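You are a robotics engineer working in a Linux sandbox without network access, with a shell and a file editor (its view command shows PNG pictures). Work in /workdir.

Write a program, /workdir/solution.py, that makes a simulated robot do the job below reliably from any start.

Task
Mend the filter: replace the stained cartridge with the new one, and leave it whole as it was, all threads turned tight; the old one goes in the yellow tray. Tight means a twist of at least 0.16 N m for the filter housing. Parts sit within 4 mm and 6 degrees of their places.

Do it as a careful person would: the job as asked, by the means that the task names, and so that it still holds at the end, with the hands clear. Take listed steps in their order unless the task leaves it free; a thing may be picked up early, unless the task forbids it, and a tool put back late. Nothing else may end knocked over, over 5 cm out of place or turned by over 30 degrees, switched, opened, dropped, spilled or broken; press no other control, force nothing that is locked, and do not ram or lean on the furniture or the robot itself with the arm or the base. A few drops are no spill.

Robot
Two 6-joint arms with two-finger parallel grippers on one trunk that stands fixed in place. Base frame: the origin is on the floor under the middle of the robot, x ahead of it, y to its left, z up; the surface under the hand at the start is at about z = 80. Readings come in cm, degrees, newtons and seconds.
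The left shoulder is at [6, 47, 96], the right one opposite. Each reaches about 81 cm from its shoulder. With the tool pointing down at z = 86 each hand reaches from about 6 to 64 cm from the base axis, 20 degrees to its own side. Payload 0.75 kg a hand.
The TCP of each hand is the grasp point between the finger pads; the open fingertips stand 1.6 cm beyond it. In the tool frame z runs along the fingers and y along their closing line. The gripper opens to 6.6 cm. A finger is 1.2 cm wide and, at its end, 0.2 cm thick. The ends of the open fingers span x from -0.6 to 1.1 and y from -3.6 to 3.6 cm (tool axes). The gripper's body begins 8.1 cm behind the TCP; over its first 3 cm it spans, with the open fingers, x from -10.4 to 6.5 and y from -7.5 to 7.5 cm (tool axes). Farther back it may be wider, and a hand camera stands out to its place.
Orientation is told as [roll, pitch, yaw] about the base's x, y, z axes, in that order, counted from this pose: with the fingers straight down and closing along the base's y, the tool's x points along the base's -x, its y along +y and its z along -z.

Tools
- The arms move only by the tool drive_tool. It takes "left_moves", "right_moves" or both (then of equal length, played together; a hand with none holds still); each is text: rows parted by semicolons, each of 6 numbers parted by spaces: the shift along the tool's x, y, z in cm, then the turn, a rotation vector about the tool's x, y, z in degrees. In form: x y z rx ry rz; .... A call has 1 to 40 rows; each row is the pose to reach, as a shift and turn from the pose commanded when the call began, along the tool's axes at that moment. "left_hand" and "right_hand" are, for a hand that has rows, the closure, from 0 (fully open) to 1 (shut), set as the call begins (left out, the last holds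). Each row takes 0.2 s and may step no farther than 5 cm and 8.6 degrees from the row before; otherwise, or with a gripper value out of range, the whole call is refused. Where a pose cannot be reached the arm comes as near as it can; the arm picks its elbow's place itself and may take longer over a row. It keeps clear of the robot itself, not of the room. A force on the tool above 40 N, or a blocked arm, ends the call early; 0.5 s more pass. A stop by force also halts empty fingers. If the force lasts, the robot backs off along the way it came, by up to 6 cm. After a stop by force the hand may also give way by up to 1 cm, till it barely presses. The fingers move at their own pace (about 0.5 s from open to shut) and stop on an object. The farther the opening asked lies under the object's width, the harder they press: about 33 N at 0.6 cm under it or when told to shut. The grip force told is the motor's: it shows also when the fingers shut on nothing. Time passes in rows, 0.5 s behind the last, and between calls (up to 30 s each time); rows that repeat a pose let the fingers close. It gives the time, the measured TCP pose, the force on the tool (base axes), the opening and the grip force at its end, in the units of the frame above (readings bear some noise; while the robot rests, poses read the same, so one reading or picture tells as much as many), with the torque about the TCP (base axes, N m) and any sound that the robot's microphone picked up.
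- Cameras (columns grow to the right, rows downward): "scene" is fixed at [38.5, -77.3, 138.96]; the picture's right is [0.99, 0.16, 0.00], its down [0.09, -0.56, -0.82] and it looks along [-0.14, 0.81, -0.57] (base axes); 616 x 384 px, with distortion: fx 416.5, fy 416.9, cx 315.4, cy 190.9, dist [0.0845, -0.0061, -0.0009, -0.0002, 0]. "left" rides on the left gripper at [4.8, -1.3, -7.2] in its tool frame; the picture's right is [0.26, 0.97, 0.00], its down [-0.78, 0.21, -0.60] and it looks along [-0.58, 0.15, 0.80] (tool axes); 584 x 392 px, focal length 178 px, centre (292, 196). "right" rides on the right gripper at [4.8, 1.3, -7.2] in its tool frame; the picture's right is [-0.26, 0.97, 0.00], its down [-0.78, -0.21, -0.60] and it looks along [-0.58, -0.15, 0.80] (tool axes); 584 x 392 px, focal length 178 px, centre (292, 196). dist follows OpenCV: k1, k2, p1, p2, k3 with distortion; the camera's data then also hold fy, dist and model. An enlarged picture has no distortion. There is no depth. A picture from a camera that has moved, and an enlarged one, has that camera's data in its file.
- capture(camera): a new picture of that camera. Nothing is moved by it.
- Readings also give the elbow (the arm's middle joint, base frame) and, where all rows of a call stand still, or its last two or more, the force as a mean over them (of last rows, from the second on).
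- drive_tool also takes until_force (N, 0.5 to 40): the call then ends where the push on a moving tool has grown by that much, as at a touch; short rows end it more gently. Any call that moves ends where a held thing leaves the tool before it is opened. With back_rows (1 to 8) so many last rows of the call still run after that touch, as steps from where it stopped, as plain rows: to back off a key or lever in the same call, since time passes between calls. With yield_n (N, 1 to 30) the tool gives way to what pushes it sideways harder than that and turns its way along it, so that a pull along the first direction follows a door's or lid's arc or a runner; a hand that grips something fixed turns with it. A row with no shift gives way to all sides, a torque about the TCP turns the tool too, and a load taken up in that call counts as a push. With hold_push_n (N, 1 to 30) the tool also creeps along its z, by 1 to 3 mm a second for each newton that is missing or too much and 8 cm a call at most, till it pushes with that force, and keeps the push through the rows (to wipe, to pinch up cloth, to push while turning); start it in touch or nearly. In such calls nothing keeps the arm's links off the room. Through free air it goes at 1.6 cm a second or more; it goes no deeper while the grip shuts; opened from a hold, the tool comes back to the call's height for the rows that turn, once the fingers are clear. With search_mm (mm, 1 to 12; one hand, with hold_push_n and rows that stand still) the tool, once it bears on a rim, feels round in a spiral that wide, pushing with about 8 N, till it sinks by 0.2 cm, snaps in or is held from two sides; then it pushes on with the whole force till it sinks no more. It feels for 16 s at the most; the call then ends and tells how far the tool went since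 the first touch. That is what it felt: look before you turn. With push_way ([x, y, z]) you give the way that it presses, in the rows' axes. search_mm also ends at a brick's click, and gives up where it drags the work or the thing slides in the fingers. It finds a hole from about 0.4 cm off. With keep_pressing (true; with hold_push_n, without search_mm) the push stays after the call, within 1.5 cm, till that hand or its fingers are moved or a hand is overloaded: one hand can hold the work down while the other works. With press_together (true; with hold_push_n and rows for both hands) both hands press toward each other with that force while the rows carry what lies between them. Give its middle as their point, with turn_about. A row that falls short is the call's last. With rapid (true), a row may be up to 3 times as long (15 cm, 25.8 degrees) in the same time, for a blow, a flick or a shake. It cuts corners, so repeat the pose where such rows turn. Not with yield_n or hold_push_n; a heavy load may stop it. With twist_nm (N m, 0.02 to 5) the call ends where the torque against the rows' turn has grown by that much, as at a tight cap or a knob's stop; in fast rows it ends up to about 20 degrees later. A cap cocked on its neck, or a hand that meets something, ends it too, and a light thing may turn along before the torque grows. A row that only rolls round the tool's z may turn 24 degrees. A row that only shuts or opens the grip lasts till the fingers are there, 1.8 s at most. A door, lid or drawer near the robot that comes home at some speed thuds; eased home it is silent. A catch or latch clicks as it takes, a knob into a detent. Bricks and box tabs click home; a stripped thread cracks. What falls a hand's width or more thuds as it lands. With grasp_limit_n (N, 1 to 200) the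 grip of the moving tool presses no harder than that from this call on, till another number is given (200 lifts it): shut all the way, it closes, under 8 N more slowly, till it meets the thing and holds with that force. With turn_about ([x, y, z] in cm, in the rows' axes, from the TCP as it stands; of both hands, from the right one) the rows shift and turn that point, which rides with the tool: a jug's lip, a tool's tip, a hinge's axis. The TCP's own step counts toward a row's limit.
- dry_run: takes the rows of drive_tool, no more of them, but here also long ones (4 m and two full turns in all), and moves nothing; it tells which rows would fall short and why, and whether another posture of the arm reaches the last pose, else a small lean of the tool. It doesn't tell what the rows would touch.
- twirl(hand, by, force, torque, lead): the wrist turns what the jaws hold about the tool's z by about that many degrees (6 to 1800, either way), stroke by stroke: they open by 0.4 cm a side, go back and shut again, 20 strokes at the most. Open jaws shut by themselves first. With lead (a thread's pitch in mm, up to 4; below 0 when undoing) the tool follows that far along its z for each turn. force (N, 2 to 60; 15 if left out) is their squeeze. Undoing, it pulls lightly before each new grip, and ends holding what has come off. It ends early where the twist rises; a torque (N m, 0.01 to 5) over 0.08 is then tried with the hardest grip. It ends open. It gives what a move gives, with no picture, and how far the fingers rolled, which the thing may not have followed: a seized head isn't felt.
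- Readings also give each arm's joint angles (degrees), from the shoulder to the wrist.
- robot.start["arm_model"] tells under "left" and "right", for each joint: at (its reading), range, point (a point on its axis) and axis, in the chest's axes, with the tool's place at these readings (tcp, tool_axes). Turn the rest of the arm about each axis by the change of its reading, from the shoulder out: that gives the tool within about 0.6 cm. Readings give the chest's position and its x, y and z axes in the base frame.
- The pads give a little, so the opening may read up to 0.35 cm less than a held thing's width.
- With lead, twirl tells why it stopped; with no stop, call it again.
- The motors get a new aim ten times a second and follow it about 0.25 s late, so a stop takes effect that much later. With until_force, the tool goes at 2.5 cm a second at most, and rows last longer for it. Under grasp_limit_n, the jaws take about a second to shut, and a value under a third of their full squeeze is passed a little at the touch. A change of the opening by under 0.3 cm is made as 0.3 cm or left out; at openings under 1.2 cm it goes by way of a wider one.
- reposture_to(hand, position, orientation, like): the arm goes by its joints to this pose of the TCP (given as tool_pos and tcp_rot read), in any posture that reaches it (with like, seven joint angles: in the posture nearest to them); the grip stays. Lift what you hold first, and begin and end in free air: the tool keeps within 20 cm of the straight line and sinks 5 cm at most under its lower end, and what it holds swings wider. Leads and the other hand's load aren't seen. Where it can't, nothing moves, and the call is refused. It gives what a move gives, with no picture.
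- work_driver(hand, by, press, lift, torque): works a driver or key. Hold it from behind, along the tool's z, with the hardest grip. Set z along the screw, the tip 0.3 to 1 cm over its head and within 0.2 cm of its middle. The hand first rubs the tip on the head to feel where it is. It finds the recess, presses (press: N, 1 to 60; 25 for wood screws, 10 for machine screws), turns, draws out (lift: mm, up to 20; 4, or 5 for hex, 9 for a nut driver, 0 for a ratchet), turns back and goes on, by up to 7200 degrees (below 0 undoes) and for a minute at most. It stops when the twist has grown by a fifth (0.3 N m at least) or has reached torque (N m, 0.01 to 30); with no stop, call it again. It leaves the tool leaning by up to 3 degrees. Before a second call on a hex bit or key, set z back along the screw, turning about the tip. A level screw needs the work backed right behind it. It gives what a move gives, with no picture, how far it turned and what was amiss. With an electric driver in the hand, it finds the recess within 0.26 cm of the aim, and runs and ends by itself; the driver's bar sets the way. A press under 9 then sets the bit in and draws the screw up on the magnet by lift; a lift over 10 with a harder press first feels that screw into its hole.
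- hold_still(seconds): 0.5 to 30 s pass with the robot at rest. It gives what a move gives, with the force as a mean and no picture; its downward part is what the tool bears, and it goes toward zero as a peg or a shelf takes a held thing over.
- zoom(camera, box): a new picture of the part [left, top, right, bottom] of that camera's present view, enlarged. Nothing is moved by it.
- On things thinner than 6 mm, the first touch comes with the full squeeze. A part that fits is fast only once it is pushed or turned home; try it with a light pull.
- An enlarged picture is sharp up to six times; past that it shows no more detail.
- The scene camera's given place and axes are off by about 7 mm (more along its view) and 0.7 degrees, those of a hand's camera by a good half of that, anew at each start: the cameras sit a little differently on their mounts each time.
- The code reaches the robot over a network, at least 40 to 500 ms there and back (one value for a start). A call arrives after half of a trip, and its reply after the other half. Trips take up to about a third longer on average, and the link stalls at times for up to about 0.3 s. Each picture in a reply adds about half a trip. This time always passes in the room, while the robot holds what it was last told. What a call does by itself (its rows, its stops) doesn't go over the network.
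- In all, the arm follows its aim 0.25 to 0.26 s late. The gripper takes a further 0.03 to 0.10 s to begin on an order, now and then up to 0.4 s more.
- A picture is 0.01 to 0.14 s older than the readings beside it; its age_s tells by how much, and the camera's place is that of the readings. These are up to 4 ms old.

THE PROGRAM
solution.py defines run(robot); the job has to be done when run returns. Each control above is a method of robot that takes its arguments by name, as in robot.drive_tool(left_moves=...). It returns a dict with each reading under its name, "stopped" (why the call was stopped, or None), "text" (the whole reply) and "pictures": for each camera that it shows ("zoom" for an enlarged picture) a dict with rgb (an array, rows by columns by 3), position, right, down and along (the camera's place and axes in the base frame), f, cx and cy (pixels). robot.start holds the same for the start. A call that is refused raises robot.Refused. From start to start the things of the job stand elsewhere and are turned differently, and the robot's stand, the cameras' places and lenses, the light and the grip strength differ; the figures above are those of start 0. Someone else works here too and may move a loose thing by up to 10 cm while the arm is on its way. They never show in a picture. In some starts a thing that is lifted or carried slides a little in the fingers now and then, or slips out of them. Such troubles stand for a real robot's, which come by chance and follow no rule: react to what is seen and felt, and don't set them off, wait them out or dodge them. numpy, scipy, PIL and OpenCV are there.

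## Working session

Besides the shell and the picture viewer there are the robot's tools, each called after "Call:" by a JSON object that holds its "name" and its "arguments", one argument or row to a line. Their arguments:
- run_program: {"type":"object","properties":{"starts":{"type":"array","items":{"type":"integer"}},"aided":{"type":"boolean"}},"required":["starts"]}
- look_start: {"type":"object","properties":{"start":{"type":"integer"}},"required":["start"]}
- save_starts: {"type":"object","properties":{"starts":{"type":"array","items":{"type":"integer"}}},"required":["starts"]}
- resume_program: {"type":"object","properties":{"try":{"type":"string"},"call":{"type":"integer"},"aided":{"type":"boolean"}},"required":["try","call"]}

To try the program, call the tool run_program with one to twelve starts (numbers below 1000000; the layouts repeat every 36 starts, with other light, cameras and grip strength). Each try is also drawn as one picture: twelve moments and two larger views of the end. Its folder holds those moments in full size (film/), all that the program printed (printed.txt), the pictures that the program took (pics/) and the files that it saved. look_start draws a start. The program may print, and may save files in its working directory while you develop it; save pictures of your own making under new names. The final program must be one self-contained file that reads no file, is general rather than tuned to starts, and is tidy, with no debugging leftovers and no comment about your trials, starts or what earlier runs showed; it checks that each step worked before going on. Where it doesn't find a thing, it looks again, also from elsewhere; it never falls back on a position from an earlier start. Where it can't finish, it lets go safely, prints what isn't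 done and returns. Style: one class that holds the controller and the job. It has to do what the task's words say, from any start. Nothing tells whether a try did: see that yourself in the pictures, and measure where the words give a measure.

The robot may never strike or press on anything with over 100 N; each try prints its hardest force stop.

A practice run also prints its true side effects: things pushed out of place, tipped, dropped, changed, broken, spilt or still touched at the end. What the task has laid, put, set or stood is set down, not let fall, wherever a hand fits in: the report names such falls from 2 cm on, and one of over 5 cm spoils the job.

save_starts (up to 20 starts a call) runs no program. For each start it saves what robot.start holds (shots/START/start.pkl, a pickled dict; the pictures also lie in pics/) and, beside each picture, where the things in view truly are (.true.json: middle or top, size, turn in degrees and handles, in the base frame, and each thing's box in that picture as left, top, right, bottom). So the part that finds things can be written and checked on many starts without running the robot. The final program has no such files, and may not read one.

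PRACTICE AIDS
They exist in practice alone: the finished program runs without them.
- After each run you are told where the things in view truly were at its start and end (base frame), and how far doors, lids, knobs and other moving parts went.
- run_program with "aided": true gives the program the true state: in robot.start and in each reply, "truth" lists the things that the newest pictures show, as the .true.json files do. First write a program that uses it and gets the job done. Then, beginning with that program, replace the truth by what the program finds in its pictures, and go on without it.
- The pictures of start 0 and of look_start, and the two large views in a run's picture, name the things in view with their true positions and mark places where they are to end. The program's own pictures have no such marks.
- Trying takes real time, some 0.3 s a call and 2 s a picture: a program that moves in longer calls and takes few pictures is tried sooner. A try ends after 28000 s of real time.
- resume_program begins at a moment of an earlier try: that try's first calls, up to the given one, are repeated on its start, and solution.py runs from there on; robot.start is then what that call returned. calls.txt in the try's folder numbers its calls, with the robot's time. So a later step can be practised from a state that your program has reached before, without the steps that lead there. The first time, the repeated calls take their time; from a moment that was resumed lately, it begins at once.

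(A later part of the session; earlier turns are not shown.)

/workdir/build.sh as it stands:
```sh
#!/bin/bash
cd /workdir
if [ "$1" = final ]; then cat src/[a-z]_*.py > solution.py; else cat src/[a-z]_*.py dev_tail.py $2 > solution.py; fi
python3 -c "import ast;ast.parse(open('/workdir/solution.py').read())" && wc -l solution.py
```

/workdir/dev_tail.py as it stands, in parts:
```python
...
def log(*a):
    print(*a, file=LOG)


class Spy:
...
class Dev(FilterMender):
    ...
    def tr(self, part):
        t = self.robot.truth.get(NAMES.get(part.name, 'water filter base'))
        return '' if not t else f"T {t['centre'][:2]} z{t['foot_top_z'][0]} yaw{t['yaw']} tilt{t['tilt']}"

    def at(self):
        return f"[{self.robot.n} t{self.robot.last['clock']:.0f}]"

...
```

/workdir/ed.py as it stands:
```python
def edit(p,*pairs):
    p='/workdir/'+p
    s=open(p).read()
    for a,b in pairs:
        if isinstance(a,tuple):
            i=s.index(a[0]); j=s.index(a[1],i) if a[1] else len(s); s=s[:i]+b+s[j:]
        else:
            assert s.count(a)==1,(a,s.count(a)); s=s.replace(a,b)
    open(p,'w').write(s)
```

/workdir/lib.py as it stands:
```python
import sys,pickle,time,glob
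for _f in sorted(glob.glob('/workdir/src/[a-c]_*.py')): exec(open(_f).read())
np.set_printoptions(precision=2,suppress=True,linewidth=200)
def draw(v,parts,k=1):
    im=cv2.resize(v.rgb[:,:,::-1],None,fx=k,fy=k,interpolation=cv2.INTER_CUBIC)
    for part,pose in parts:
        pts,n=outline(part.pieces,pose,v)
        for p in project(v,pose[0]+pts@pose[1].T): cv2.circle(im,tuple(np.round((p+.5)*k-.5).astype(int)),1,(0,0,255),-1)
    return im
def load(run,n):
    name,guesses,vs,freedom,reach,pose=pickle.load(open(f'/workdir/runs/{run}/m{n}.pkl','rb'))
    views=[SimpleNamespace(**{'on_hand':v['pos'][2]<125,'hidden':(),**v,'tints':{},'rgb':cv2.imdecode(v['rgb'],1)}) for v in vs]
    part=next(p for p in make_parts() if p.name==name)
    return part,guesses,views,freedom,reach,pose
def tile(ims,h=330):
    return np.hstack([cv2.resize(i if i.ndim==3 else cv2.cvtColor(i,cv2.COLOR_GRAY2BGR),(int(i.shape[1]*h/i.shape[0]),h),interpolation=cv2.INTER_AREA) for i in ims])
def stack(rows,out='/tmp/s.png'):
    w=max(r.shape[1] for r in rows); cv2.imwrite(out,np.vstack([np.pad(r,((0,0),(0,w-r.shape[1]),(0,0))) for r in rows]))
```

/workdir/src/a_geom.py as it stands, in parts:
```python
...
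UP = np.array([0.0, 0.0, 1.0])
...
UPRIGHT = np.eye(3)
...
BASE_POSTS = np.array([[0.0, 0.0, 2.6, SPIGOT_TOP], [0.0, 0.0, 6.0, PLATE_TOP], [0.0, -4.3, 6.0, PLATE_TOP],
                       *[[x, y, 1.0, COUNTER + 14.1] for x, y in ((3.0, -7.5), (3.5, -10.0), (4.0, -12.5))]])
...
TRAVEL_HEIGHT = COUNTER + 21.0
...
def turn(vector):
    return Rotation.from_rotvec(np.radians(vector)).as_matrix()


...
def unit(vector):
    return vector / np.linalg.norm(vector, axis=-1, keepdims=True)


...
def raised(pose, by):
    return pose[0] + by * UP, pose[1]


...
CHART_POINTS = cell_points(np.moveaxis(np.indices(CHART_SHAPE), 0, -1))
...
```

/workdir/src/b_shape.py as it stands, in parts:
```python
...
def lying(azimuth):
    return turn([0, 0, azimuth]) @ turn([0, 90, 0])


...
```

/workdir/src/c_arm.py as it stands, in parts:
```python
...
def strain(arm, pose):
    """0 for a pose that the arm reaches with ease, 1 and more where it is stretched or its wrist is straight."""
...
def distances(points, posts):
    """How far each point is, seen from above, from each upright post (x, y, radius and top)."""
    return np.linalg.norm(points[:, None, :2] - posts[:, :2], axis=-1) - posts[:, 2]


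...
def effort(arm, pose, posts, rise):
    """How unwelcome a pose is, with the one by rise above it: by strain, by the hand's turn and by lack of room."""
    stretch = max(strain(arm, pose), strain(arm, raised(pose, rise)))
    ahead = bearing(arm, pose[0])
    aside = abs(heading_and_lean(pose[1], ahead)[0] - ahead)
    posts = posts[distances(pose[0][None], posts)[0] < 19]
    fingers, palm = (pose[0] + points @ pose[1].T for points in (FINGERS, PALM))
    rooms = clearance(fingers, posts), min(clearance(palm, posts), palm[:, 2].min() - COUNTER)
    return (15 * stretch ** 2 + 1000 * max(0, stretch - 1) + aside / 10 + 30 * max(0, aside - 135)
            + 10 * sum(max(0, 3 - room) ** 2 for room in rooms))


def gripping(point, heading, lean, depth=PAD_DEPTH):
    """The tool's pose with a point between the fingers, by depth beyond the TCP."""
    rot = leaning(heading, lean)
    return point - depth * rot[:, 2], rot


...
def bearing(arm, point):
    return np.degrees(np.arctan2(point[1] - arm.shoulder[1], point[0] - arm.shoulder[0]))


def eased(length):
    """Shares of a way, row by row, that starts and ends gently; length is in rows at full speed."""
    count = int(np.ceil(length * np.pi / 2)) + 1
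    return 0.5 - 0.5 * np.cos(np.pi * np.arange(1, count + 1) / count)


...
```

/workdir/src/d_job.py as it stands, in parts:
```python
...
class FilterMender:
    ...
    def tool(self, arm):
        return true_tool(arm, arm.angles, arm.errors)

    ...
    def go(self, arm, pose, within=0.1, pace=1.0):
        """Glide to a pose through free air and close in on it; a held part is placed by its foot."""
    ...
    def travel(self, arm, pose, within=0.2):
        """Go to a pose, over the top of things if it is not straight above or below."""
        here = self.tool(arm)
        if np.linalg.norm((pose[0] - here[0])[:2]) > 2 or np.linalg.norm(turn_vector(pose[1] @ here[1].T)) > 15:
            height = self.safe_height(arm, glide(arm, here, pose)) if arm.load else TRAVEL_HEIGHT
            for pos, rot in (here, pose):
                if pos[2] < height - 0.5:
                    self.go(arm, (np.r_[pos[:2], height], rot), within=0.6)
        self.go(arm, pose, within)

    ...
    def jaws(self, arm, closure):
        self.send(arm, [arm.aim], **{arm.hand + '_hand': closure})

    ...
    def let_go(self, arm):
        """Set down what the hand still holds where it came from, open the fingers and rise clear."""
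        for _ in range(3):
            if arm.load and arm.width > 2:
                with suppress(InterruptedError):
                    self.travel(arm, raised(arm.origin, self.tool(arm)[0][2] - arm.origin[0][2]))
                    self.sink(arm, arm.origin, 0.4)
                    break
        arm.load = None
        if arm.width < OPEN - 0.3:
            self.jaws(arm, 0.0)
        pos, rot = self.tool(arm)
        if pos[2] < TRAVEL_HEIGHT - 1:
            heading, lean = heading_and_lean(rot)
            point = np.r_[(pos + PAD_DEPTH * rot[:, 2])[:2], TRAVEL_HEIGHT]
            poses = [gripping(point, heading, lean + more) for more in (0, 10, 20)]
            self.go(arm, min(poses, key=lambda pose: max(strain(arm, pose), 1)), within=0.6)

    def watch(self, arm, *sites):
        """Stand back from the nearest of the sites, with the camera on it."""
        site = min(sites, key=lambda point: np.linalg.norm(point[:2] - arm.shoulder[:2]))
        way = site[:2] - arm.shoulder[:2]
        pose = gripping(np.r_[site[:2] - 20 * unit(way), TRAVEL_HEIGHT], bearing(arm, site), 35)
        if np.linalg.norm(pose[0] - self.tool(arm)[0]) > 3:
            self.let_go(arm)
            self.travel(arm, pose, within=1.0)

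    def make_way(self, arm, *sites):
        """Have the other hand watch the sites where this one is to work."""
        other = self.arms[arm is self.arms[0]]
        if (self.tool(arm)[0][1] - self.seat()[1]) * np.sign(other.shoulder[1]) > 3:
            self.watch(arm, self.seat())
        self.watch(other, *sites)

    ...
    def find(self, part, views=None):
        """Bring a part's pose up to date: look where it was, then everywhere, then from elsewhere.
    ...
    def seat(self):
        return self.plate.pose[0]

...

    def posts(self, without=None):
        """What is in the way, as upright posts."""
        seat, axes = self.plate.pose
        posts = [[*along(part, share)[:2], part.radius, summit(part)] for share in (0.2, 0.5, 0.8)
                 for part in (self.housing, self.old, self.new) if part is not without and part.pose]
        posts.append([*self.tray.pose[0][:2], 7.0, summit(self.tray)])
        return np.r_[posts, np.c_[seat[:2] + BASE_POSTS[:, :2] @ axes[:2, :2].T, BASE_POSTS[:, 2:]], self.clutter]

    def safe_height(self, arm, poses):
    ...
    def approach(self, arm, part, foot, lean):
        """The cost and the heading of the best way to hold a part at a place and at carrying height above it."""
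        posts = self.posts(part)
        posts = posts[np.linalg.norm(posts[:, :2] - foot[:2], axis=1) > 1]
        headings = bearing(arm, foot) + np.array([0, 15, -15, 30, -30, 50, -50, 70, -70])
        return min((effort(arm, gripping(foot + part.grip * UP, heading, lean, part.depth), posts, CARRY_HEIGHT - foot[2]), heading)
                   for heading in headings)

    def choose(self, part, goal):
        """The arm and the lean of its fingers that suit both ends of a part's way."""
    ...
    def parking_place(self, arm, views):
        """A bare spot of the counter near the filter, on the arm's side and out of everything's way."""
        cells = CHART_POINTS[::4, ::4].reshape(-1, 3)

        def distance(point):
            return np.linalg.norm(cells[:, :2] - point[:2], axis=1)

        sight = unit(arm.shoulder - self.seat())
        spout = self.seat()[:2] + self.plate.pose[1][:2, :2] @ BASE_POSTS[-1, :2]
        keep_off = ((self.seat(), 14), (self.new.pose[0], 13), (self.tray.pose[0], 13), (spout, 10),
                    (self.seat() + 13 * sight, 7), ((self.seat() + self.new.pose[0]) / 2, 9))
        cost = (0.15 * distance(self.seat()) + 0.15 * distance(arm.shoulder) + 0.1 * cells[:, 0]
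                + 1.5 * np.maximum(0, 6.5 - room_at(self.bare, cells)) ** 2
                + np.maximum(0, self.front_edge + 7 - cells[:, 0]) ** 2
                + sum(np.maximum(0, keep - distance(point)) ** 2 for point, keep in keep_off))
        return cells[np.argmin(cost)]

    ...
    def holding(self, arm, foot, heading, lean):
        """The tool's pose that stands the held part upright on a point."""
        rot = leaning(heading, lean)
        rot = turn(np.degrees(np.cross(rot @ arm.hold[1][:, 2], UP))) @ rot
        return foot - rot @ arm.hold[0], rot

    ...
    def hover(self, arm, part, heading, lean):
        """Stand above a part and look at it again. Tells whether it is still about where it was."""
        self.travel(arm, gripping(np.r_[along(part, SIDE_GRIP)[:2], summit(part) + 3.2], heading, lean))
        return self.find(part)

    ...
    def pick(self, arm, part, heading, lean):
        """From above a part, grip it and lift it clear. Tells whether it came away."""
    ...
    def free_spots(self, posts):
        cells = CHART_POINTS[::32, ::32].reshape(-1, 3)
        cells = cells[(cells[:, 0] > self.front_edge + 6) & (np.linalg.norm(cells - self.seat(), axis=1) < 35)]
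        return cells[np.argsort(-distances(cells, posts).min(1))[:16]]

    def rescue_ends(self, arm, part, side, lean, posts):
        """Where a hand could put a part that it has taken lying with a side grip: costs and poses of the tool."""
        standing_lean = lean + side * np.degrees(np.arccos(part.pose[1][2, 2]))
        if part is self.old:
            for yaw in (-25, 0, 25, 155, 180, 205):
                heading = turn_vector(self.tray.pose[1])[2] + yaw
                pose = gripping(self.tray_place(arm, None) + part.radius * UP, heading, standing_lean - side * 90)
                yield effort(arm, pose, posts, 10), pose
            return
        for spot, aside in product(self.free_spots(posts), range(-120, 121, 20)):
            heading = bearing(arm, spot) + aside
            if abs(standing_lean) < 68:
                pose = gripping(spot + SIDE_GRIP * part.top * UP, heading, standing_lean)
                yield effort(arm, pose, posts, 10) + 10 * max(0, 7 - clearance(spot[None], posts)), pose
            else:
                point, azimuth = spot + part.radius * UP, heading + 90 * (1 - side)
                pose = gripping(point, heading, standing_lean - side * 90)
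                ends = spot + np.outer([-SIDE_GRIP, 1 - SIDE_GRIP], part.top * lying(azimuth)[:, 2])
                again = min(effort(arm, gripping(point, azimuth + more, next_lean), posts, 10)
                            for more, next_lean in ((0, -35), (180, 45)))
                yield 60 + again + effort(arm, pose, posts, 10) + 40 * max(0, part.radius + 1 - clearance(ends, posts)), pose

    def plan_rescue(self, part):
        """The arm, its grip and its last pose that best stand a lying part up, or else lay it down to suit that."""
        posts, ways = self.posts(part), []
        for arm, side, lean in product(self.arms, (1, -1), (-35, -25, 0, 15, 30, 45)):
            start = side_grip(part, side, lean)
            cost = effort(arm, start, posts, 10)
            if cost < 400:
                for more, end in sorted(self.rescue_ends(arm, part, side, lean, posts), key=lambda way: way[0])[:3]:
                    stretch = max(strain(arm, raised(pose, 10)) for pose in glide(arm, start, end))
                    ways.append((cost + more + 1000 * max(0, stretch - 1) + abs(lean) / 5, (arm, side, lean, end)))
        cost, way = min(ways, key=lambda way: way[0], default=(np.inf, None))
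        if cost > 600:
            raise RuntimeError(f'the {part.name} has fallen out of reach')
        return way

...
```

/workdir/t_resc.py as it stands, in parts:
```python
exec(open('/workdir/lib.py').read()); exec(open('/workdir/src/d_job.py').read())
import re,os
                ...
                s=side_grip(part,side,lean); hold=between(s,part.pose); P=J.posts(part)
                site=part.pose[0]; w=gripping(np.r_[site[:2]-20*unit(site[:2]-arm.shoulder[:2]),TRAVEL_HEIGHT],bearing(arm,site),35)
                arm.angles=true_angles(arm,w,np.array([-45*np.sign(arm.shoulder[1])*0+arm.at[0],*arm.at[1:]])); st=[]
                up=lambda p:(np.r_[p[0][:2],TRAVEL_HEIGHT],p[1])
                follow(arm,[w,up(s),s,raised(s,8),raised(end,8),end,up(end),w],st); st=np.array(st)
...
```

```bash
cd /workdir && python3 - <<'EOF'
from ed import edit
edit('src/c_arm.py',
("30 * max(0, aside - 135)","30 * max(0, aside - 122)"),
('''def eased(''','''def overhead(arm, pose):
    """A pose at travelling height above another, leaning a little more or less if the reach needs that."""
    across = turn([0, 0, bearing(arm, pose[0])])[:, 1]
    poses = [(np.r_[pose[0][:2], TRAVEL_HEIGHT], turn(-more * across) @ pose[1]) for more in (0, 10, -10, 20, -20, 30)]
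    return min(poses, key=lambda pose: max(strain(arm, pose), 0.9))


def eased('''))
edit('src/d_job.py',
("""            for pos, rot in (here, pose):
                if pos[2] < height - 0.5:
                    self.go(arm, (np.r_[pos[:2], height], rot), within=0.6)
""","""            for end in (here, pose):
                if end[0][2] < height - 0.5:
                    self.go(arm, raised(end, height - end[0][2]) if arm.load else overhead(arm, end), within=0.6)
"""),
(("        pos, rot = self.tool(arm)\n        if pos[2] < TRAVEL_HEIGHT - 1:","    def watch"),"""        if self.tool(arm)[0][2] < TRAVEL_HEIGHT - 1:
            self.go(arm, overhead(arm, self.tool(arm)), within=0.6)

"""),
("""        pose = gripping(np.r_[site[:2] - 20 * unit(way), TRAVEL_HEIGHT], bearing(arm, site), 35)
""","""        point = arm.shoulder[:2] + unit(way) * max(np.linalg.norm(way) - 20, 22)
        pose = gripping(np.r_[point, TRAVEL_HEIGHT], bearing(arm, site), 35)
"""),
("+ np.maximum(0, self.front_edge + 7 - cells[:, 0]) ** 2","+ 0.7 * np.maximum(0, self.front_edge + 10 - cells[:, 0]) ** 2"),
("self.front_edge + 6)","self.front_edge + 8)"),
("strain(arm, raised(pose, 10)) for pose in glide","strain(arm, raised(pose, 12)) for pose in glide"),
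)
edit('t_resc.py',("up=lambda p:(np.r_[p[0][:2],TRAVEL_HEIGHT],p[1])","up=lambda p:overhead(arm,p)"),
("w=gripping(np.r_[site[:2]-20*unit(site[:2]-arm.shoulder[:2]),TRAVEL_HEIGHT]","wy=site[:2]-arm.shoulder[:2]; w=gripping(np.r_[arm.shoulder[:2]+unit(wy)*max(np.linalg.norm(wy)-20,22),TRAVEL_HEIGHT]"))
EOF
python3 t_resc.py '023_start[123]' 5; python3 t_resc.py '023_start[23]3' 5
cat > x_topple.py <<'EOF'


def topple(job, part, spot, azimuth):
    """dev: carry a part to a spot and let it fall over toward an azimuth"""
    goal = lambda arm, views: spot
    arm, lean = job.choose(part, goal)
    heading = job.approach(arm, part, part.pose[0], lean)[1]
    job.make_way(arm, part.pose[0], spot)
    job.hover(arm, part, heading, lean); job.pick(arm, part, heading, lean)
    pose = job.holding(arm, spot + 3.5 * UP, job.approach(arm, part, spot, lean)[1], lean)
    job.travel(arm, pose)
    R = turn(33 * np.array([-np.sin(np.radians(azimuth)), np.cos(np.radians(azimuth)), 0]))
    foot = spot + (part.radius * 0.55 + 0.5) * UP
    job.go(arm, (foot + R @ (pose[0] - spot - 3.5 * UP), R @ pose[1]), within=0.4)
    arm.load = None; job.jaws(arm, 0.0); job.let_go(arm)
    part.pose = spot, UPRIGHT
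    job.robot.hold_still(seconds=2)
    job.find(part)
    log(job.at(), '== toppled', part.name, part.pose[0], part.pose[1][:, 2], job.tr(part))


def run(robot):
    job = Dev(Spy(robot))
    rng = np.random.default_rng(int(abs(robot.start['left_tool_pos'][0]) * 100))
    real = job.transfer
    def transfer(part, goal):
        if goal != job.housing_seat:
            a, b = part.pose[0], goal(job.choose(part, goal)[0], None)
            cells = CHART_POINTS[::8, ::8].reshape(-1, 3)
            cells = cells[(cells[:, 0] > job.front_edge + 7) & (distances(cells, job.posts(part)).min(1) > 3.2)]
            for _ in range(200):
                spot = cells[np.argmin(np.linalg.norm(cells - (a + (b - a) * rng.random() + rng.normal(0, 4, 3)), axis=1))]
                az = rng.random() * 360
                far = spot + 0.9 * part.top * lying(az)[:, 2]
                if far[0] > job.front_edge + 5 and distances(np.array([far, (far + spot) / 2]), job.posts(part)).min() > 1: break
            try:
                topple(job, part, spot, az)
            except InterruptedError as e:
                log('topple failed', e)
                for arm in job.arms: job.let_go(arm)
                job.find(part)
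        return real(part, goal)
    job.transfer = transfer
    try:
        job.run()
    except Exception:
        log(traceback.format_exc()); print(traceback.format_exc()[-600:])
    log('cpu', time.process_time(), 'calls', job.robot.n, 'clock', job.robot.last['clock'])
EOF
cat >> dev_tail.py <<'EOF'


_print = print
def print(*a, **k):
    if 'file' not in k and sys.exc_info()[0]:
        log(traceback.format_exc())
    _print(*a, **k)
EOF
./build.sh dev x_topple.py
```

```text
023_start1 [36.16 -5.09 83.  ] edge -12.287818489378296 626
  hou r5(+15,-30|12) [ 11. -19.] h[15.9 16.6  3.5] | [  9. -11.] r-1/30 c240,123 p30 r71,79 e0.0 | [ 18. -15.] r-1/0 c63,41 p40 r10,63 e0.0 r+1/-35 c101,60 p37 r66,116 e0.0
  sta r10(+30,+0|9) [ -1. -22.] h[ 7.1 15.4  3.4] | [ -6. -14.] r+1/0 c120,172 p49 r22,125 e0.0 | [ -1. -14.] r+1/30 c263,220 p25 r52,121 e0.0
  new l20(+0,+0|1) [0. 0.] h[3.5 8.3 8.3] | [-1. 20.] l-1/45 c29,0 p50 r43,142 e0.0 | [ 1. 14.] l-1/0 c0,8 p38 r16,82 e0.0 l-1/45 c8,0 p41 r50,126 e0.0
  hou r5(-30,+15|11) [0. 0.] h[ 3.5 16.6 15.9] | [  9. -20.] r-1/30 c193,17 p47 r66,114 e0.0 | [ 16. -16.] r-1/30 c107,136 p40 r61,81 e0.0
023_start3 [36.47 10.06 83.  ] edge -11.974591086656737 590
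  hou l0(+0,+30|3) [10. 10.] h[15.9 15.9  3.5] | [ 7. 13.] l+1/-35 c144,62 p49 r67,139 e0.0 | [ 9. 11.] l-1/30 c146,77 p46 r70,118 e0.0
  sta l40(+50,+15|19) [ -1. -23.] h[ 7.1 15.4  3.4] | [ 9. -5.] FAIL | [ -3. -13.] r-1/-35 c176,202 p44 r43,102 e0.0
  new l15(+0,+0|1) [0. 0.] h[ 3.5 10.5  8.3] | [-4. 22.] l+1/15 c15,8 p27 r22,99 e0.0 l-1/45 c10,7 p52 r42,148 e0.0 | [-5. 18.] l-1/15 c6,8 p40 r22,98 e0.0 l+1/-25 c10,8 p28 r64,150 e0.0
  hou l0(+30,+0|2) [0. 0.] h[ 3.5 15.9 15.9] | [ 6. 13.] l+1/0 c22,1 p47 r16,83 e0.0 l+1/-25 c0,8 p49 r59,147 e0.0 | [12.  6.] l-1/0 c89,8 p42 r18,97 e0.0 l-1/30 c8,1 p52 r36,124 e0.0
023_start23 [41.45  4.79 83.  ] edge -12.446716467354669 463
  hou l15(+0,+0|1) [-3. 37.] h[15.9 15.9  3.5] | [-9. 29.] l+1/0 c5,13 p44 r17,119 e0.0 l-1/30 c6,12 p44 r61,105 e0.0 | [-4. 10.] l+1/-35 c112,8 p47 r57,132 e0.0
  sta r45(-50,-70|12) [ -1. -23.] h[ 7.1 15.4  3.4] | [ -7. -14.] r-1/30 c83,170 p27 r46,99 e0.0 | [ -1. -14.] r+1/30 c251,170 p28 r46,94 e0.0
  new l10(+50,+0|13) [0. 0.] h[5.1 8.3 8.3] | [ 4. 20.] l-1/0 c115,12 p43 r15,60 e0.0 l+1/-25 c11,9 p23 r69,146 e0.0 | [ 5. 18.] l-1/0 c45,12 p41 r15,60 e0.0 l+1/-25 c11,9 p23 r69,146 e0.0
  hou l15(+0,+0|1) [0. 0.] h[ 3.5 15.9 15.9] | [ 9. 16.] l+1/0 c20,3 p48 r12,40 e0.0 l+1/-25 c3,8 p49 r62,146 e0.0 | [-5. 34.] l+1/-25 c118,8 p41 r61,146 e0.0
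023_start33 [36.24  4.74 83.  ] edge -12.118383321561112 560
  hou l5(+0,+0|0) [-2. 25.] h[15.9 15.9  3.5] | [-6. 18.] l+1/15 c9,4 p23 r19,67 e0.0 l+1/-25 c7,8 p48 r59,152 e0.0 | [-4. 27.] l+1/15 c5,4 p23 r23,73 e0.0 l+1/-25 c7,8 p48 r59,152 e0.0
  sta r35(-50,-70|21) [ -1. -23.] h[ 9.1 15.4  3.5] | [ 9. 10.] l+1/45 c181,224 p22 r52,116 e0.0 | [ 9. -5.] FAIL
  new l0(-15,+0|1) [0. 0.] h[3.5 8.3 8.3] | [-4. 15.] l+1/-35 c239,36 p49 r46,142 e0.0 | [ 9. 10.] l+1/15 c8,47 p41 r21,90 e0.0 l-1/45 c55,22 p50 r50,143 e0.0
  hou l5(+0,+0|1) [0. 0.] h[ 3.5 15.9 15.9] | [-7. 21.] l-1/30 c11,0 p36 r49,115 e0.0 | [-5. 27.] l-1/30 c58,0 p51 r32,134 e0.0
1513 solution.py
```

```bash
cd /workdir && python3 - <<'EOF'
from ed import edit
edit('src/d_job.py',
('''    def posts(self, without=None):
        """What is in the way, as upright posts."""
''','''    def posts(self, without=None, around=None):
        """What is in the way, as upright posts, leaving out a part and whatever stands right at a point."""
'''),
("""        return np.r_[posts, np.c_[seat[:2] + BASE_POSTS[:, :2] @ axes[:2, :2].T, BASE_POSTS[:, 2:]], self.clutter]
""","""        posts = np.r_[posts, np.c_[seat[:2] + BASE_POSTS[:, :2] @ axes[:2, :2].T, BASE_POSTS[:, 2:]], self.clutter]
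        return posts if around is None else posts[np.linalg.norm(posts[:, :2] - around[:2], axis=1) > 1]
"""),
("""        posts = self.posts(part)
        posts = posts[np.linalg.norm(posts[:, :2] - foot[:2], axis=1) > 1]
""","""        posts = self.posts(part, foot)
"""),
("""                yield effort(arm, pose, posts, 10), pose
            return""","""                yield effort(arm, pose, self.posts(part, self.tray.pose[0]), 10), pose
            return"""),
("if cost < 400:\n                for more","if cost < 600:\n                for more"),
("if cost > 600:","if cost > 800:"))
EOF
./build.sh dev x_topple.py
```

```text
1513 solution.py
```

Call:
{"name": "run_program", "arguments": {
  "starts": [0,5,9],
  "aided": true
}}

```text
start 0: the program ran to its end; ended at 73 s after 31 calls; force stops 0; side effects: none; picture: runs/024_start0/film.png
truly, at the start (base frame, cm): cartridge middle [39.6, 14.4, 84.6], turned 41.0 degrees; filter housing middle [41.5, -5.0, 90.0], turned -90.0 degrees; stained cartridge middle [41.5, -5.0, 88.8], turned -90.0 degrees; scrap top [40.0, -27.5, 80.4], turned -88.0 degrees; yellow tray middle [40.0, -27.5, 81.1], turned -88.0 degrees; water filter base middle [41.5, -8.8, 87.0], turned -90.0 degrees; mug middle [59.0, -36.0, 84.7], turned -120.0 degrees; rice cooker heat dial middle [64.3, -18.8, 85.2], turned to 210.0 degrees (shut 210.0, open 0.0); small sauce bowl middle [59.5, -7.0, 82.5], turned -120.0 degrees; dial middle [60.0, 4.0, 84.8], turned to 0.0 degrees (shut 0.0, open 355.0); ginger root middle [58.5, 12.0, 81.1], turned -10.0 degrees; small rice bowl middle [48.2, 34.0, 82.8], turned -100.0 degrees; kitchen timer middle [60.0, 4.0, 81.7], turned -100.0 degrees; striped tea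 towel middle [41.1, -54.7, 80.1], its own corners [[29.8, -41.2, 80.1], [29.4, -67.0, 80.1], [51.6, -67.7, 80.3], [52.1, -42.0, 80.1]], 100% lying open; rice cooker lid middle [77.3, -20.2, 101.5], turned -96.0 degrees; pepper mill's head middle [70.0, 0.0, 94.7], turned to 0.0 degrees (shut 0.0, open 360.0)
truly, at the end (base frame, cm): cartridge middle [39.6, 14.4, 84.6], turned 41.0 degrees; filter housing middle [41.5, -5.0, 90.0], turned -90.0 degrees; stained cartridge middle [41.5, -5.0, 88.8], turned -90.0 degrees; scrap top [40.0, -27.5, 80.4], turned -88.0 degrees; yellow tray middle [40.0, -27.5, 81.1], turned -88.0 degrees; water filter base middle [41.5, -8.8, 87.0], turned -90.0 degrees; small rice bowl middle [48.2, 34.0, 82.8], turned -100.0 degrees; dial middle [60.0, 4.0, 84.8], turned to 0.0 degrees (shut 0.0, open 355.0); ginger root middle [58.5, 12.0, 81.1], turned -10.0 degrees; kitchen timer middle [60.0, 4.0, 81.7], turned -100.0 degrees; mug middle [59.0, -36.0, 84.7], turned -120.0 degrees; small sauce bowl middle [59.5, -7.0, 82.5], turned -120.0 degrees; induction plate heat dial middle [61.4, 29.0, 83.7], turned to 210.0 degrees (shut 210.0, open 0.0); rice cooker heat dial middle [64.3, -18.8, 85.2], turned to 210.0 degrees (shut 210.0, open 0.0); pepper mill's head middle [70.0, 0.0, 94.7], turned to 0.0 degrees (shut 0.0, open 360.0); striped tea towel middle [41.1, -54.7, 80.1], its own corners [[29.8, -41.2, 80.1], [29.4, -67.0, 80.1], [51.6, -67.7, 80.3], [52.1, -42.0, 80.1]], 100% lying open
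truly, parts that move: rice cooker heat dial turns from 210 (shut) to 0 (open) degrees: 210 at the start, 210 to 210 on the way, 210 at the end; dial turns from 0 (shut) to 355 (open) degrees: 0 at the start, 0 to 0 on the way, 0 at the end; pepper mill's head turns from 0 (shut) to 360 (open) degrees: 0 at the start, 0 to 0 on the way, 0 at the end; induction plate heat dial turns from 210 (shut) to 0 (open) degrees: 210 at the start, 210 to 210 on the way, 210 at the end
Stopped: Can't get local object 'run.<locals>.transfer'. Not done: unscrew the housing and set it aside; put the stained cartridge in the tray; fit the new cartridge; put the housing back; screw the housing tight.

start 5: the program ran to its end; ended at 80 s after 31 calls; force stops 0; side effects: none; picture: runs/024_start5/film.png
truly, at the start (base frame, cm): cartridge middle [32.4, 20.0, 84.6], turned 124.0 degrees; filter housing middle [36.5, 0.0, 90.0], turned -90.0 degrees; stained cartridge middle [36.5, 0.0, 88.8], turned -90.0 degrees; scrap top [35.0, -22.5, 80.4], turned -88.0 degrees; water filter base middle [36.5, -3.8, 87.0], turned -90.0 degrees; dial middle [55.0, 9.0, 84.8], turned to 0.0 degrees (shut 0.0, open 355.0); kitchen timer middle [55.0, 9.0, 81.7], turned -100.0 degrees; ginger root middle [53.5, 17.0, 81.1], turned -10.0 degrees; yellow tray middle [35.0, -22.5, 81.1], turned -88.0 degrees; pepper mill's head middle [65.0, 5.0, 94.7], turned to 0.0 degrees (shut 0.0, open 360.0); small sauce bowl middle [54.5, -2.0, 82.5], turned -120.0 degrees; small rice bowl middle [43.2, 39.0, 82.8], turned -100.0 degrees; pepper mill middle [65.0, 5.0, 86.1], turned -90.0 degrees; induction plate heat dial middle [56.4, 34.0, 83.7], turned to 210.0 degrees (shut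 210.0, open 0.0); rice cooker heat dial middle [59.3, -13.8, 85.2], turned to 210.0 degrees (shut 210.0, open 0.0); mug middle [54.0, -31.0, 84.7], turned -120.0 degrees
truly, at the end (base frame, cm): cartridge middle [32.4, 20.0, 84.6], turned 124.0 degrees; filter housing middle [36.5, 0.0, 90.0], turned -90.0 degrees; stained cartridge middle [36.5, 0.0, 88.8], turned -90.0 degrees; scrap top [35.0, -22.5, 80.4], turned -88.0 degrees; yellow tray middle [35.0, -22.5, 81.1], turned -88.0 degrees; water filter base middle [36.5, -3.8, 87.0], turned -90.0 degrees; small rice bowl middle [43.2, 39.0, 82.8], turned -100.0 degrees; dial middle [55.0, 9.0, 84.8], turned to 0.0 degrees (shut 0.0, open 355.0); ginger root middle [53.5, 17.0, 81.1], turned -10.0 degrees; mug middle [54.0, -31.0, 84.7], turned -120.0 degrees; kitchen timer middle [55.0, 9.0, 81.7], turned -100.0 degrees; rice cooker heat dial middle [59.3, -13.8, 85.2], turned to 210.0 degrees (shut 210.0, open 0.0); small sauce bowl middle [54.5, -2.0, 82.5], turned -120.0 degrees; induction plate heat dial middle [56.4, 34.0, 83.7], turned to 210.0 degrees (shut 210.0, open 0.0); striped tea towel middle [36.1, -49.7, 80.1], its own corners [[24.8, -36.2, 80.1], [24.4, -62.0, 80.1], [46.6, -62.7, 80.3], [47.1, -37.0, 80.1]], 100% lying open; pepper mill's head middle [65.0, 5.0, 94.7], turned to 0.0 degrees (shut 0.0, open 360.0)
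truly, parts that move: dial turns from 0 (shut) to 355 (open) degrees: 0 at the start, 0 to 0 on the way, 0 at the end; pepper mill's head turns from 0 (shut) to 360 (open) degrees: 0 at the start, 0 to 0 on the way, 0 at the end; induction plate heat dial turns from 210 (shut) to 0 (open) degrees: 210 at the start, 210 to 210 on the way, 210 at the end; rice cooker heat dial turns from 210 (shut) to 0 (open) degrees: 210 at the start, 210 to 210 on the way, 210 at the end
Stopped: Can't get local object 'run.<locals>.transfer'. Not done: unscrew the housing and set it aside; put the stained cartridge in the tray; fit the new cartridge; put the housing back; screw the housing tight.

start 9: the program ran to its end; ended at 76 s after 31 calls; force stops 0; side effects: none; picture: runs/024_start9/film.png
truly, at the start (base frame, cm): cartridge middle [48.9, 21.2, 84.6], turned -113.0 degrees; filter housing middle [46.5, 10.0, 90.0], turned -90.0 degrees; stained cartridge middle [46.5, 10.0, 88.8], turned -90.0 degrees; scrap top [45.0, -12.5, 80.4], turned -88.0 degrees; water filter base middle [46.5, 6.2, 87.0], turned -90.0 degrees; yellow tray middle [45.0, -12.5, 81.1], turned -88.0 degrees; dial middle [65.0, 19.0, 84.8], turned to 0.0 degrees (shut 0.0, open 355.0); ginger root middle [63.5, 27.0, 81.1], turned -10.0 degrees; kitchen timer middle [65.0, 19.0, 81.7], turned -100.0 degrees; small rice bowl middle [53.2, 49.0, 82.8], turned -100.0 degrees; small sauce bowl middle [64.5, 8.0, 82.5], turned -120.0 degrees; pepper mill's head middle [75.0, 15.0, 94.7], turned to 0.0 degrees (shut 0.0, open 360.0)
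truly, at the end (base frame, cm): cartridge middle [48.9, 21.2, 84.6], turned -113.0 degrees; filter housing middle [46.5, 10.0, 90.0], turned -90.0 degrees; stained cartridge middle [46.5, 10.0, 88.8], turned -90.0 degrees; scrap top [45.0, -12.5, 80.4], turned -88.0 degrees; yellow tray middle [45.0, -12.5, 81.1], turned -88.0 degrees; water filter base middle [46.5, 6.2, 87.0], turned -90.0 degrees; mug middle [64.0, -21.0, 84.7], turned -120.0 degrees; dial middle [65.0, 19.0, 84.8], turned to 0.0 degrees (shut 0.0, open 355.0); small rice bowl middle [53.2, 49.0, 82.8], turned -100.0 degrees; rice cooker heat dial middle [69.3, -3.8, 85.2], turned to 210.0 degrees (shut 210.0, open 0.0); small sauce bowl middle [64.5, 8.0, 82.5], turned -120.0 degrees; ginger root middle [63.5, 27.0, 81.1], turned -10.0 degrees; kitchen timer middle [65.0, 19.0, 81.7], turned -100.0 degrees; striped tea towel middle [46.1, -39.7, 80.1], its own corners [[34.8, -26.3, 80.1], [34.4, -52.0, 80.1], [56.6, -52.7, 80.3], [57.1, -27.0, 80.1]], 100% lying open; induction plate heat dial middle [66.4, 44.0, 83.7], turned to 210.0 degrees (shut 210.0, open 0.0)
truly, parts that move: dial turns from 0 (shut) to 355 (open) degrees: 0 at the start, 0 to 0 on the way, 0 at the end; pepper mill's head turns from 0 (shut) to 360 (open) degrees: 0 at the start, 0 to 0 on the way, 0 at the end; induction plate heat dial turns from 210 (shut) to 0 (open) degrees: 210 at the start, 210 to 210 on the way, 210 at the end; kettle switch turns from 0 (shut) to 14 (open) degrees: 0 at the start, 0 to 0 on the way, 0 at the end; rice cooker heat dial turns from 210 (shut) to 0 (open) degrees: 210 at the start, 210 to 210 on the way, 210 at the end
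Stopped: Can't get local object 'run.<locals>.transfer'. Not done: unscrew the housing and set it aside; put the stained cartridge in the tray; fit the new cartridge; put the housing back; screw the housing tight.
```

```bash
cd /workdir && cat dev_tail.py && cat build.sh && cat x_topple.py && wc -l src/*
```

```text
# ======== development logging (not part of the final file)
import pickle, time, traceback, sys, io
np.set_printoptions(precision=2, suppress=True, linewidth=220)
LOG = open('log.txt', 'w', buffering=1)
NAMES = {'housing': 'filter housing', 'stained cartridge': 'stained cartridge', 'new cartridge': 'cartridge', 'tray': 'yellow tray'}


def log(*a):
    print(*a, file=LOG)


class Spy:
    def __init__(self, robot):
        self.r, self.start, self.Refused, self.n, self.truth, self.last = robot, robot.start, robot.Refused, 0, {}, robot.start
        self.take(robot.start)

    def take(self, o):
        for t in o.get('truth') or []:
            self.truth[t['name']] = t
        if 'clock' in o:
            self.last = o

    def __getattr__(self, name):
        def call(**k):
            self.n += 1
            o = getattr(self.r, name)(**k)
            self.take(o)
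            if o.get('stopped'):
                log('  !! STOP', self.n, o['stopped'])
            for line in o['text'].split('\n'):
                if any(w in line for w in ('sound', 'heard', 'short', 'microphone', 'thud', 'crack', 'click')):
                    log('  !!', self.n, line[:200])
            return o
        return call


class Dev(FilterMender):
    looks = 0
    def tr(self, part):
        t = self.robot.truth.get(NAMES.get(part.name, 'water filter base'))
        return '' if not t else f"T {t['centre'][:2]} z{t['foot_top_z'][0]} yaw{t['yaw']} tilt{t['tilt']}"

    def at(self):
        return f"[{self.robot.n} t{self.robot.last['clock']:.0f}]"

    def measure(self, part, guesses, views, anywhere=False, freedom=None, frame=None):
        pose = super().measure(part, guesses, views, anywhere, freedom, frame); reach = 1.5 if anywhere else 0.8
        fits = FITS[-len(guesses):] if guesses else []
        best = max(fits, key=lambda f: sum(f[1])) if fits else None
        Dev.looks += 1
        if best:
            log(self.at(), f'm{Dev.looks}', part.name, 'OK' if pose else 'NONE', best[0][0], 'ax', np.degrees(best[0][1][:2, 2]), np.round(best[1], 2), self.tr(part))
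        if SAVE:
            vs = [{k: (cv2.imencode('.png', v)[1] if k == 'rgb' else v) for k, v in vars(w).items() if k != 'tints'} for w in views]
            pickle.dump((part.name, guesses, vs, freedom, reach, pose), open(f'm{Dev.looks}.pkl', 'wb'))
        return pose

    def fix(self, arm):
        g = true_camera(arm, arm.angles, arm.errors); n = arm.fixes[-1] if arm.fixes else None
        ok = super().fix(arm); v = arm.camera
        if not ok: log(self.at(), '  fix', arm.hand, 'FAILED')
        else: log(self.at(), '  fix', arm.hand[0], v.pos - g[0], turn_vector(v.rot @ g[1].T), 'sp %.2f' % v.spread[:3].max())
        return ok

    def true_scale(self):
        s = super().true_scale(); log('== scale', round(s, 4)); return s

    def go(self, arm, pose, within=0.1, pace=1.0):
        n = self.robot.n
        super().go(arm, pose, within, pace)
        t = self.tool(arm); o = self.robot.last
        log(self.at(), '  go', arm.hand[0], pose[0], np.round(heading_and_lean(pose[1])), 'n', self.robot.n - n, 'err', t[0] - pose[0], '%.2f' % np.linalg.norm(turn_vector(t[1] @ pose[1].T)), 'F', o[arm.hand + '_force'])

    def drive(self, arm, poses, free=False, **options):
        super().drive(arm, poses, free, **options)
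        if not free:
            t = self.tool(arm); o = self.robot.last
            log(self.at(), '    dr', arm.hand[0], poses[-1][0], 'err', t[0] - poses[-1][0], turn_vector(t[1] @ poses[-1][1].T), 'F', o[arm.hand + '_force'], 'T', o[arm.hand + '_ft_torque'], 'w', arm.width, 'tw %.2f' % arm.twist)

    def jaws(self, arm, closure):
        p = self.tool(arm)[0]
        super().jaws(arm, closure)
        log(self.at(), '  jaws', closure, arm.width, self.robot.last[arm.hand + '_grasp_force'], 'moved', self.tool(arm)[0] - p, 'F', self.robot.last[arm.hand + '_force'], 'T', self.robot.last[arm.hand + '_ft_torque'])

    def choose(self, part, goal):
        arm, lean = super().choose(part, goal)
        log(self.at(), '== choose', part.name, arm.hand, lean, goal(arm, None))
        self.keep()
        return arm, lean

    def plan_rescue(self, part):
        self.keep()
        way = super().plan_rescue(part)
        log(self.at(), '== rescue', part.name, way[0].hand, way[1:3], way[3][0], np.round(heading_and_lean(way[3][1])))
        return way

    def take_knob(self):
        self.keep()
        out = super().take_knob()
        log(self.at(), '== knob', out[0].hand, out[1:])
        return out

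    def survey(self):
        super().survey()
        log('== plate yaw', turn_vector(self.plate.pose[1])[2].round(1), 'scene', self.scene.pos - self.robot.start['pictures']['scene']['position'])
        for a in self.arms: log('  ', a.hand, len(a.fixes), a.errors, 'cost', (fix_misfit(a, a.errors) ** 2).sum().round())
        cv2.imwrite('bare.png', np.clip(self.bare * 30 + (self.bare > 0) * 50, 0, 255).astype(np.uint8))

    def keep(self):
        if SAVE:
            pickle.dump({k: v for k, v in vars(self).items() if k != 'robot'}, open(f'state{self.robot.n}.pkl', 'wb'))


FITS, _fit = [], fit_part
def fit_part(*a, **k):
    FITS.append(_fit(*a, **k))
    return FITS[-1]


SAVE = True
def run(robot):
    job = Dev(Spy(robot))
    try:
        job.run()
    except Exception:
        log(traceback.format_exc()); print(traceback.format_exc()[-600:])
    log('cpu', time.process_time(), 'calls', job.robot.n, 'clock', job.robot.last['clock'])


_print = print
def print(*a, **k):
    if 'file' not in k and sys.exc_info()[0]:
        log(traceback.format_exc())
    _print(*a, **k)
#!/bin/bash
cd /workdir
if [ "$1" = final ]; then cat src/[a-z]_*.py > solution.py; else cat src/[a-z]_*.py dev_tail.py $2 > solution.py; fi
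python3 -c "import ast;ast.parse(open('/workdir/solution.py').read())" && wc -l solution.py


def topple(job, part, spot, azimuth):
    """dev: carry a part to a spot and let it fall over toward an azimuth"""
    goal = lambda arm, views: spot
    arm, lean = job.choose(part, goal)
    heading = job.approach(arm, part, part.pose[0], lean)[1]
    job.make_way(arm, part.pose[0], spot)
    job.hover(arm, part, heading, lean); job.pick(arm, part, heading, lean)
    pose = job.holding(arm, spot + 3.5 * UP, job.approach(arm, part, spot, lean)[1], lean)
    job.travel(arm, pose)
    R = turn(33 * np.array([-np.sin(np.radians(azimuth)), np.cos(np.radians(azimuth)), 0]))
    foot = spot + (part.radius * 0.55 + 0.5) * UP
    job.go(arm, (foot + R @ (pose[0] - spot - 3.5 * UP), R @ pose[1]), within=0.4)
    arm.load = None; job.jaws(arm, 0.0); job.let_go(arm)
    part.pose = spot, UPRIGHT
    job.robot.hold_still(seconds=2)
    job.find(part)
    log(job.at(), '== toppled', part.name, part.pose[0], part.pose[1][:, 2], job.tr(part))


def run(robot):
    job = Dev(Spy(robot))
    rng = np.random.default_rng(int(abs(robot.start['left_tool_pos'][0]) * 100))
    real = job.transfer
    def transfer(part, goal):
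        if goal != job.housing_seat:
            a, b = part.pose[0], goal(job.choose(part, goal)[0], None)
            cells = CHART_POINTS[::8, ::8].reshape(-1, 3)
            cells = cells[(cells[:, 0] > job.front_edge + 7) & (distances(cells, job.posts(part)).min(1) > 3.2)]
            for _ in range(200):
                spot = cells[np.argmin(np.linalg.norm(cells - (a + (b - a) * rng.random() + rng.normal(0, 4, 3)), axis=1))]
                az = rng.random() * 360
                far = spot + 0.9 * part.top * lying(az)[:, 2]
                if far[0] > job.front_edge + 5 and distances(np.array([far, (far + spot) / 2]), job.posts(part)).min() > 1: break
            try:
                topple(job, part, spot, az)
            except InterruptedError as e:
                log('topple failed', e)
                for arm in job.arms: job.let_go(arm)
                job.find(part)
        return real(part, goal)
    job.transfer = transfer
    try:
        job.run()
    except Exception:
        log(traceback.format_exc()); print(traceback.format_exc()[-600:])
    log('cpu', time.process_time(), 'calls', job.robot.n, 'clock', job.robot.last['clock'])
  273 src/a_geom.py
  192 src/b_shape.py
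  164 src/c_arm.py
  700 src/d_job.py
 1329 total
```

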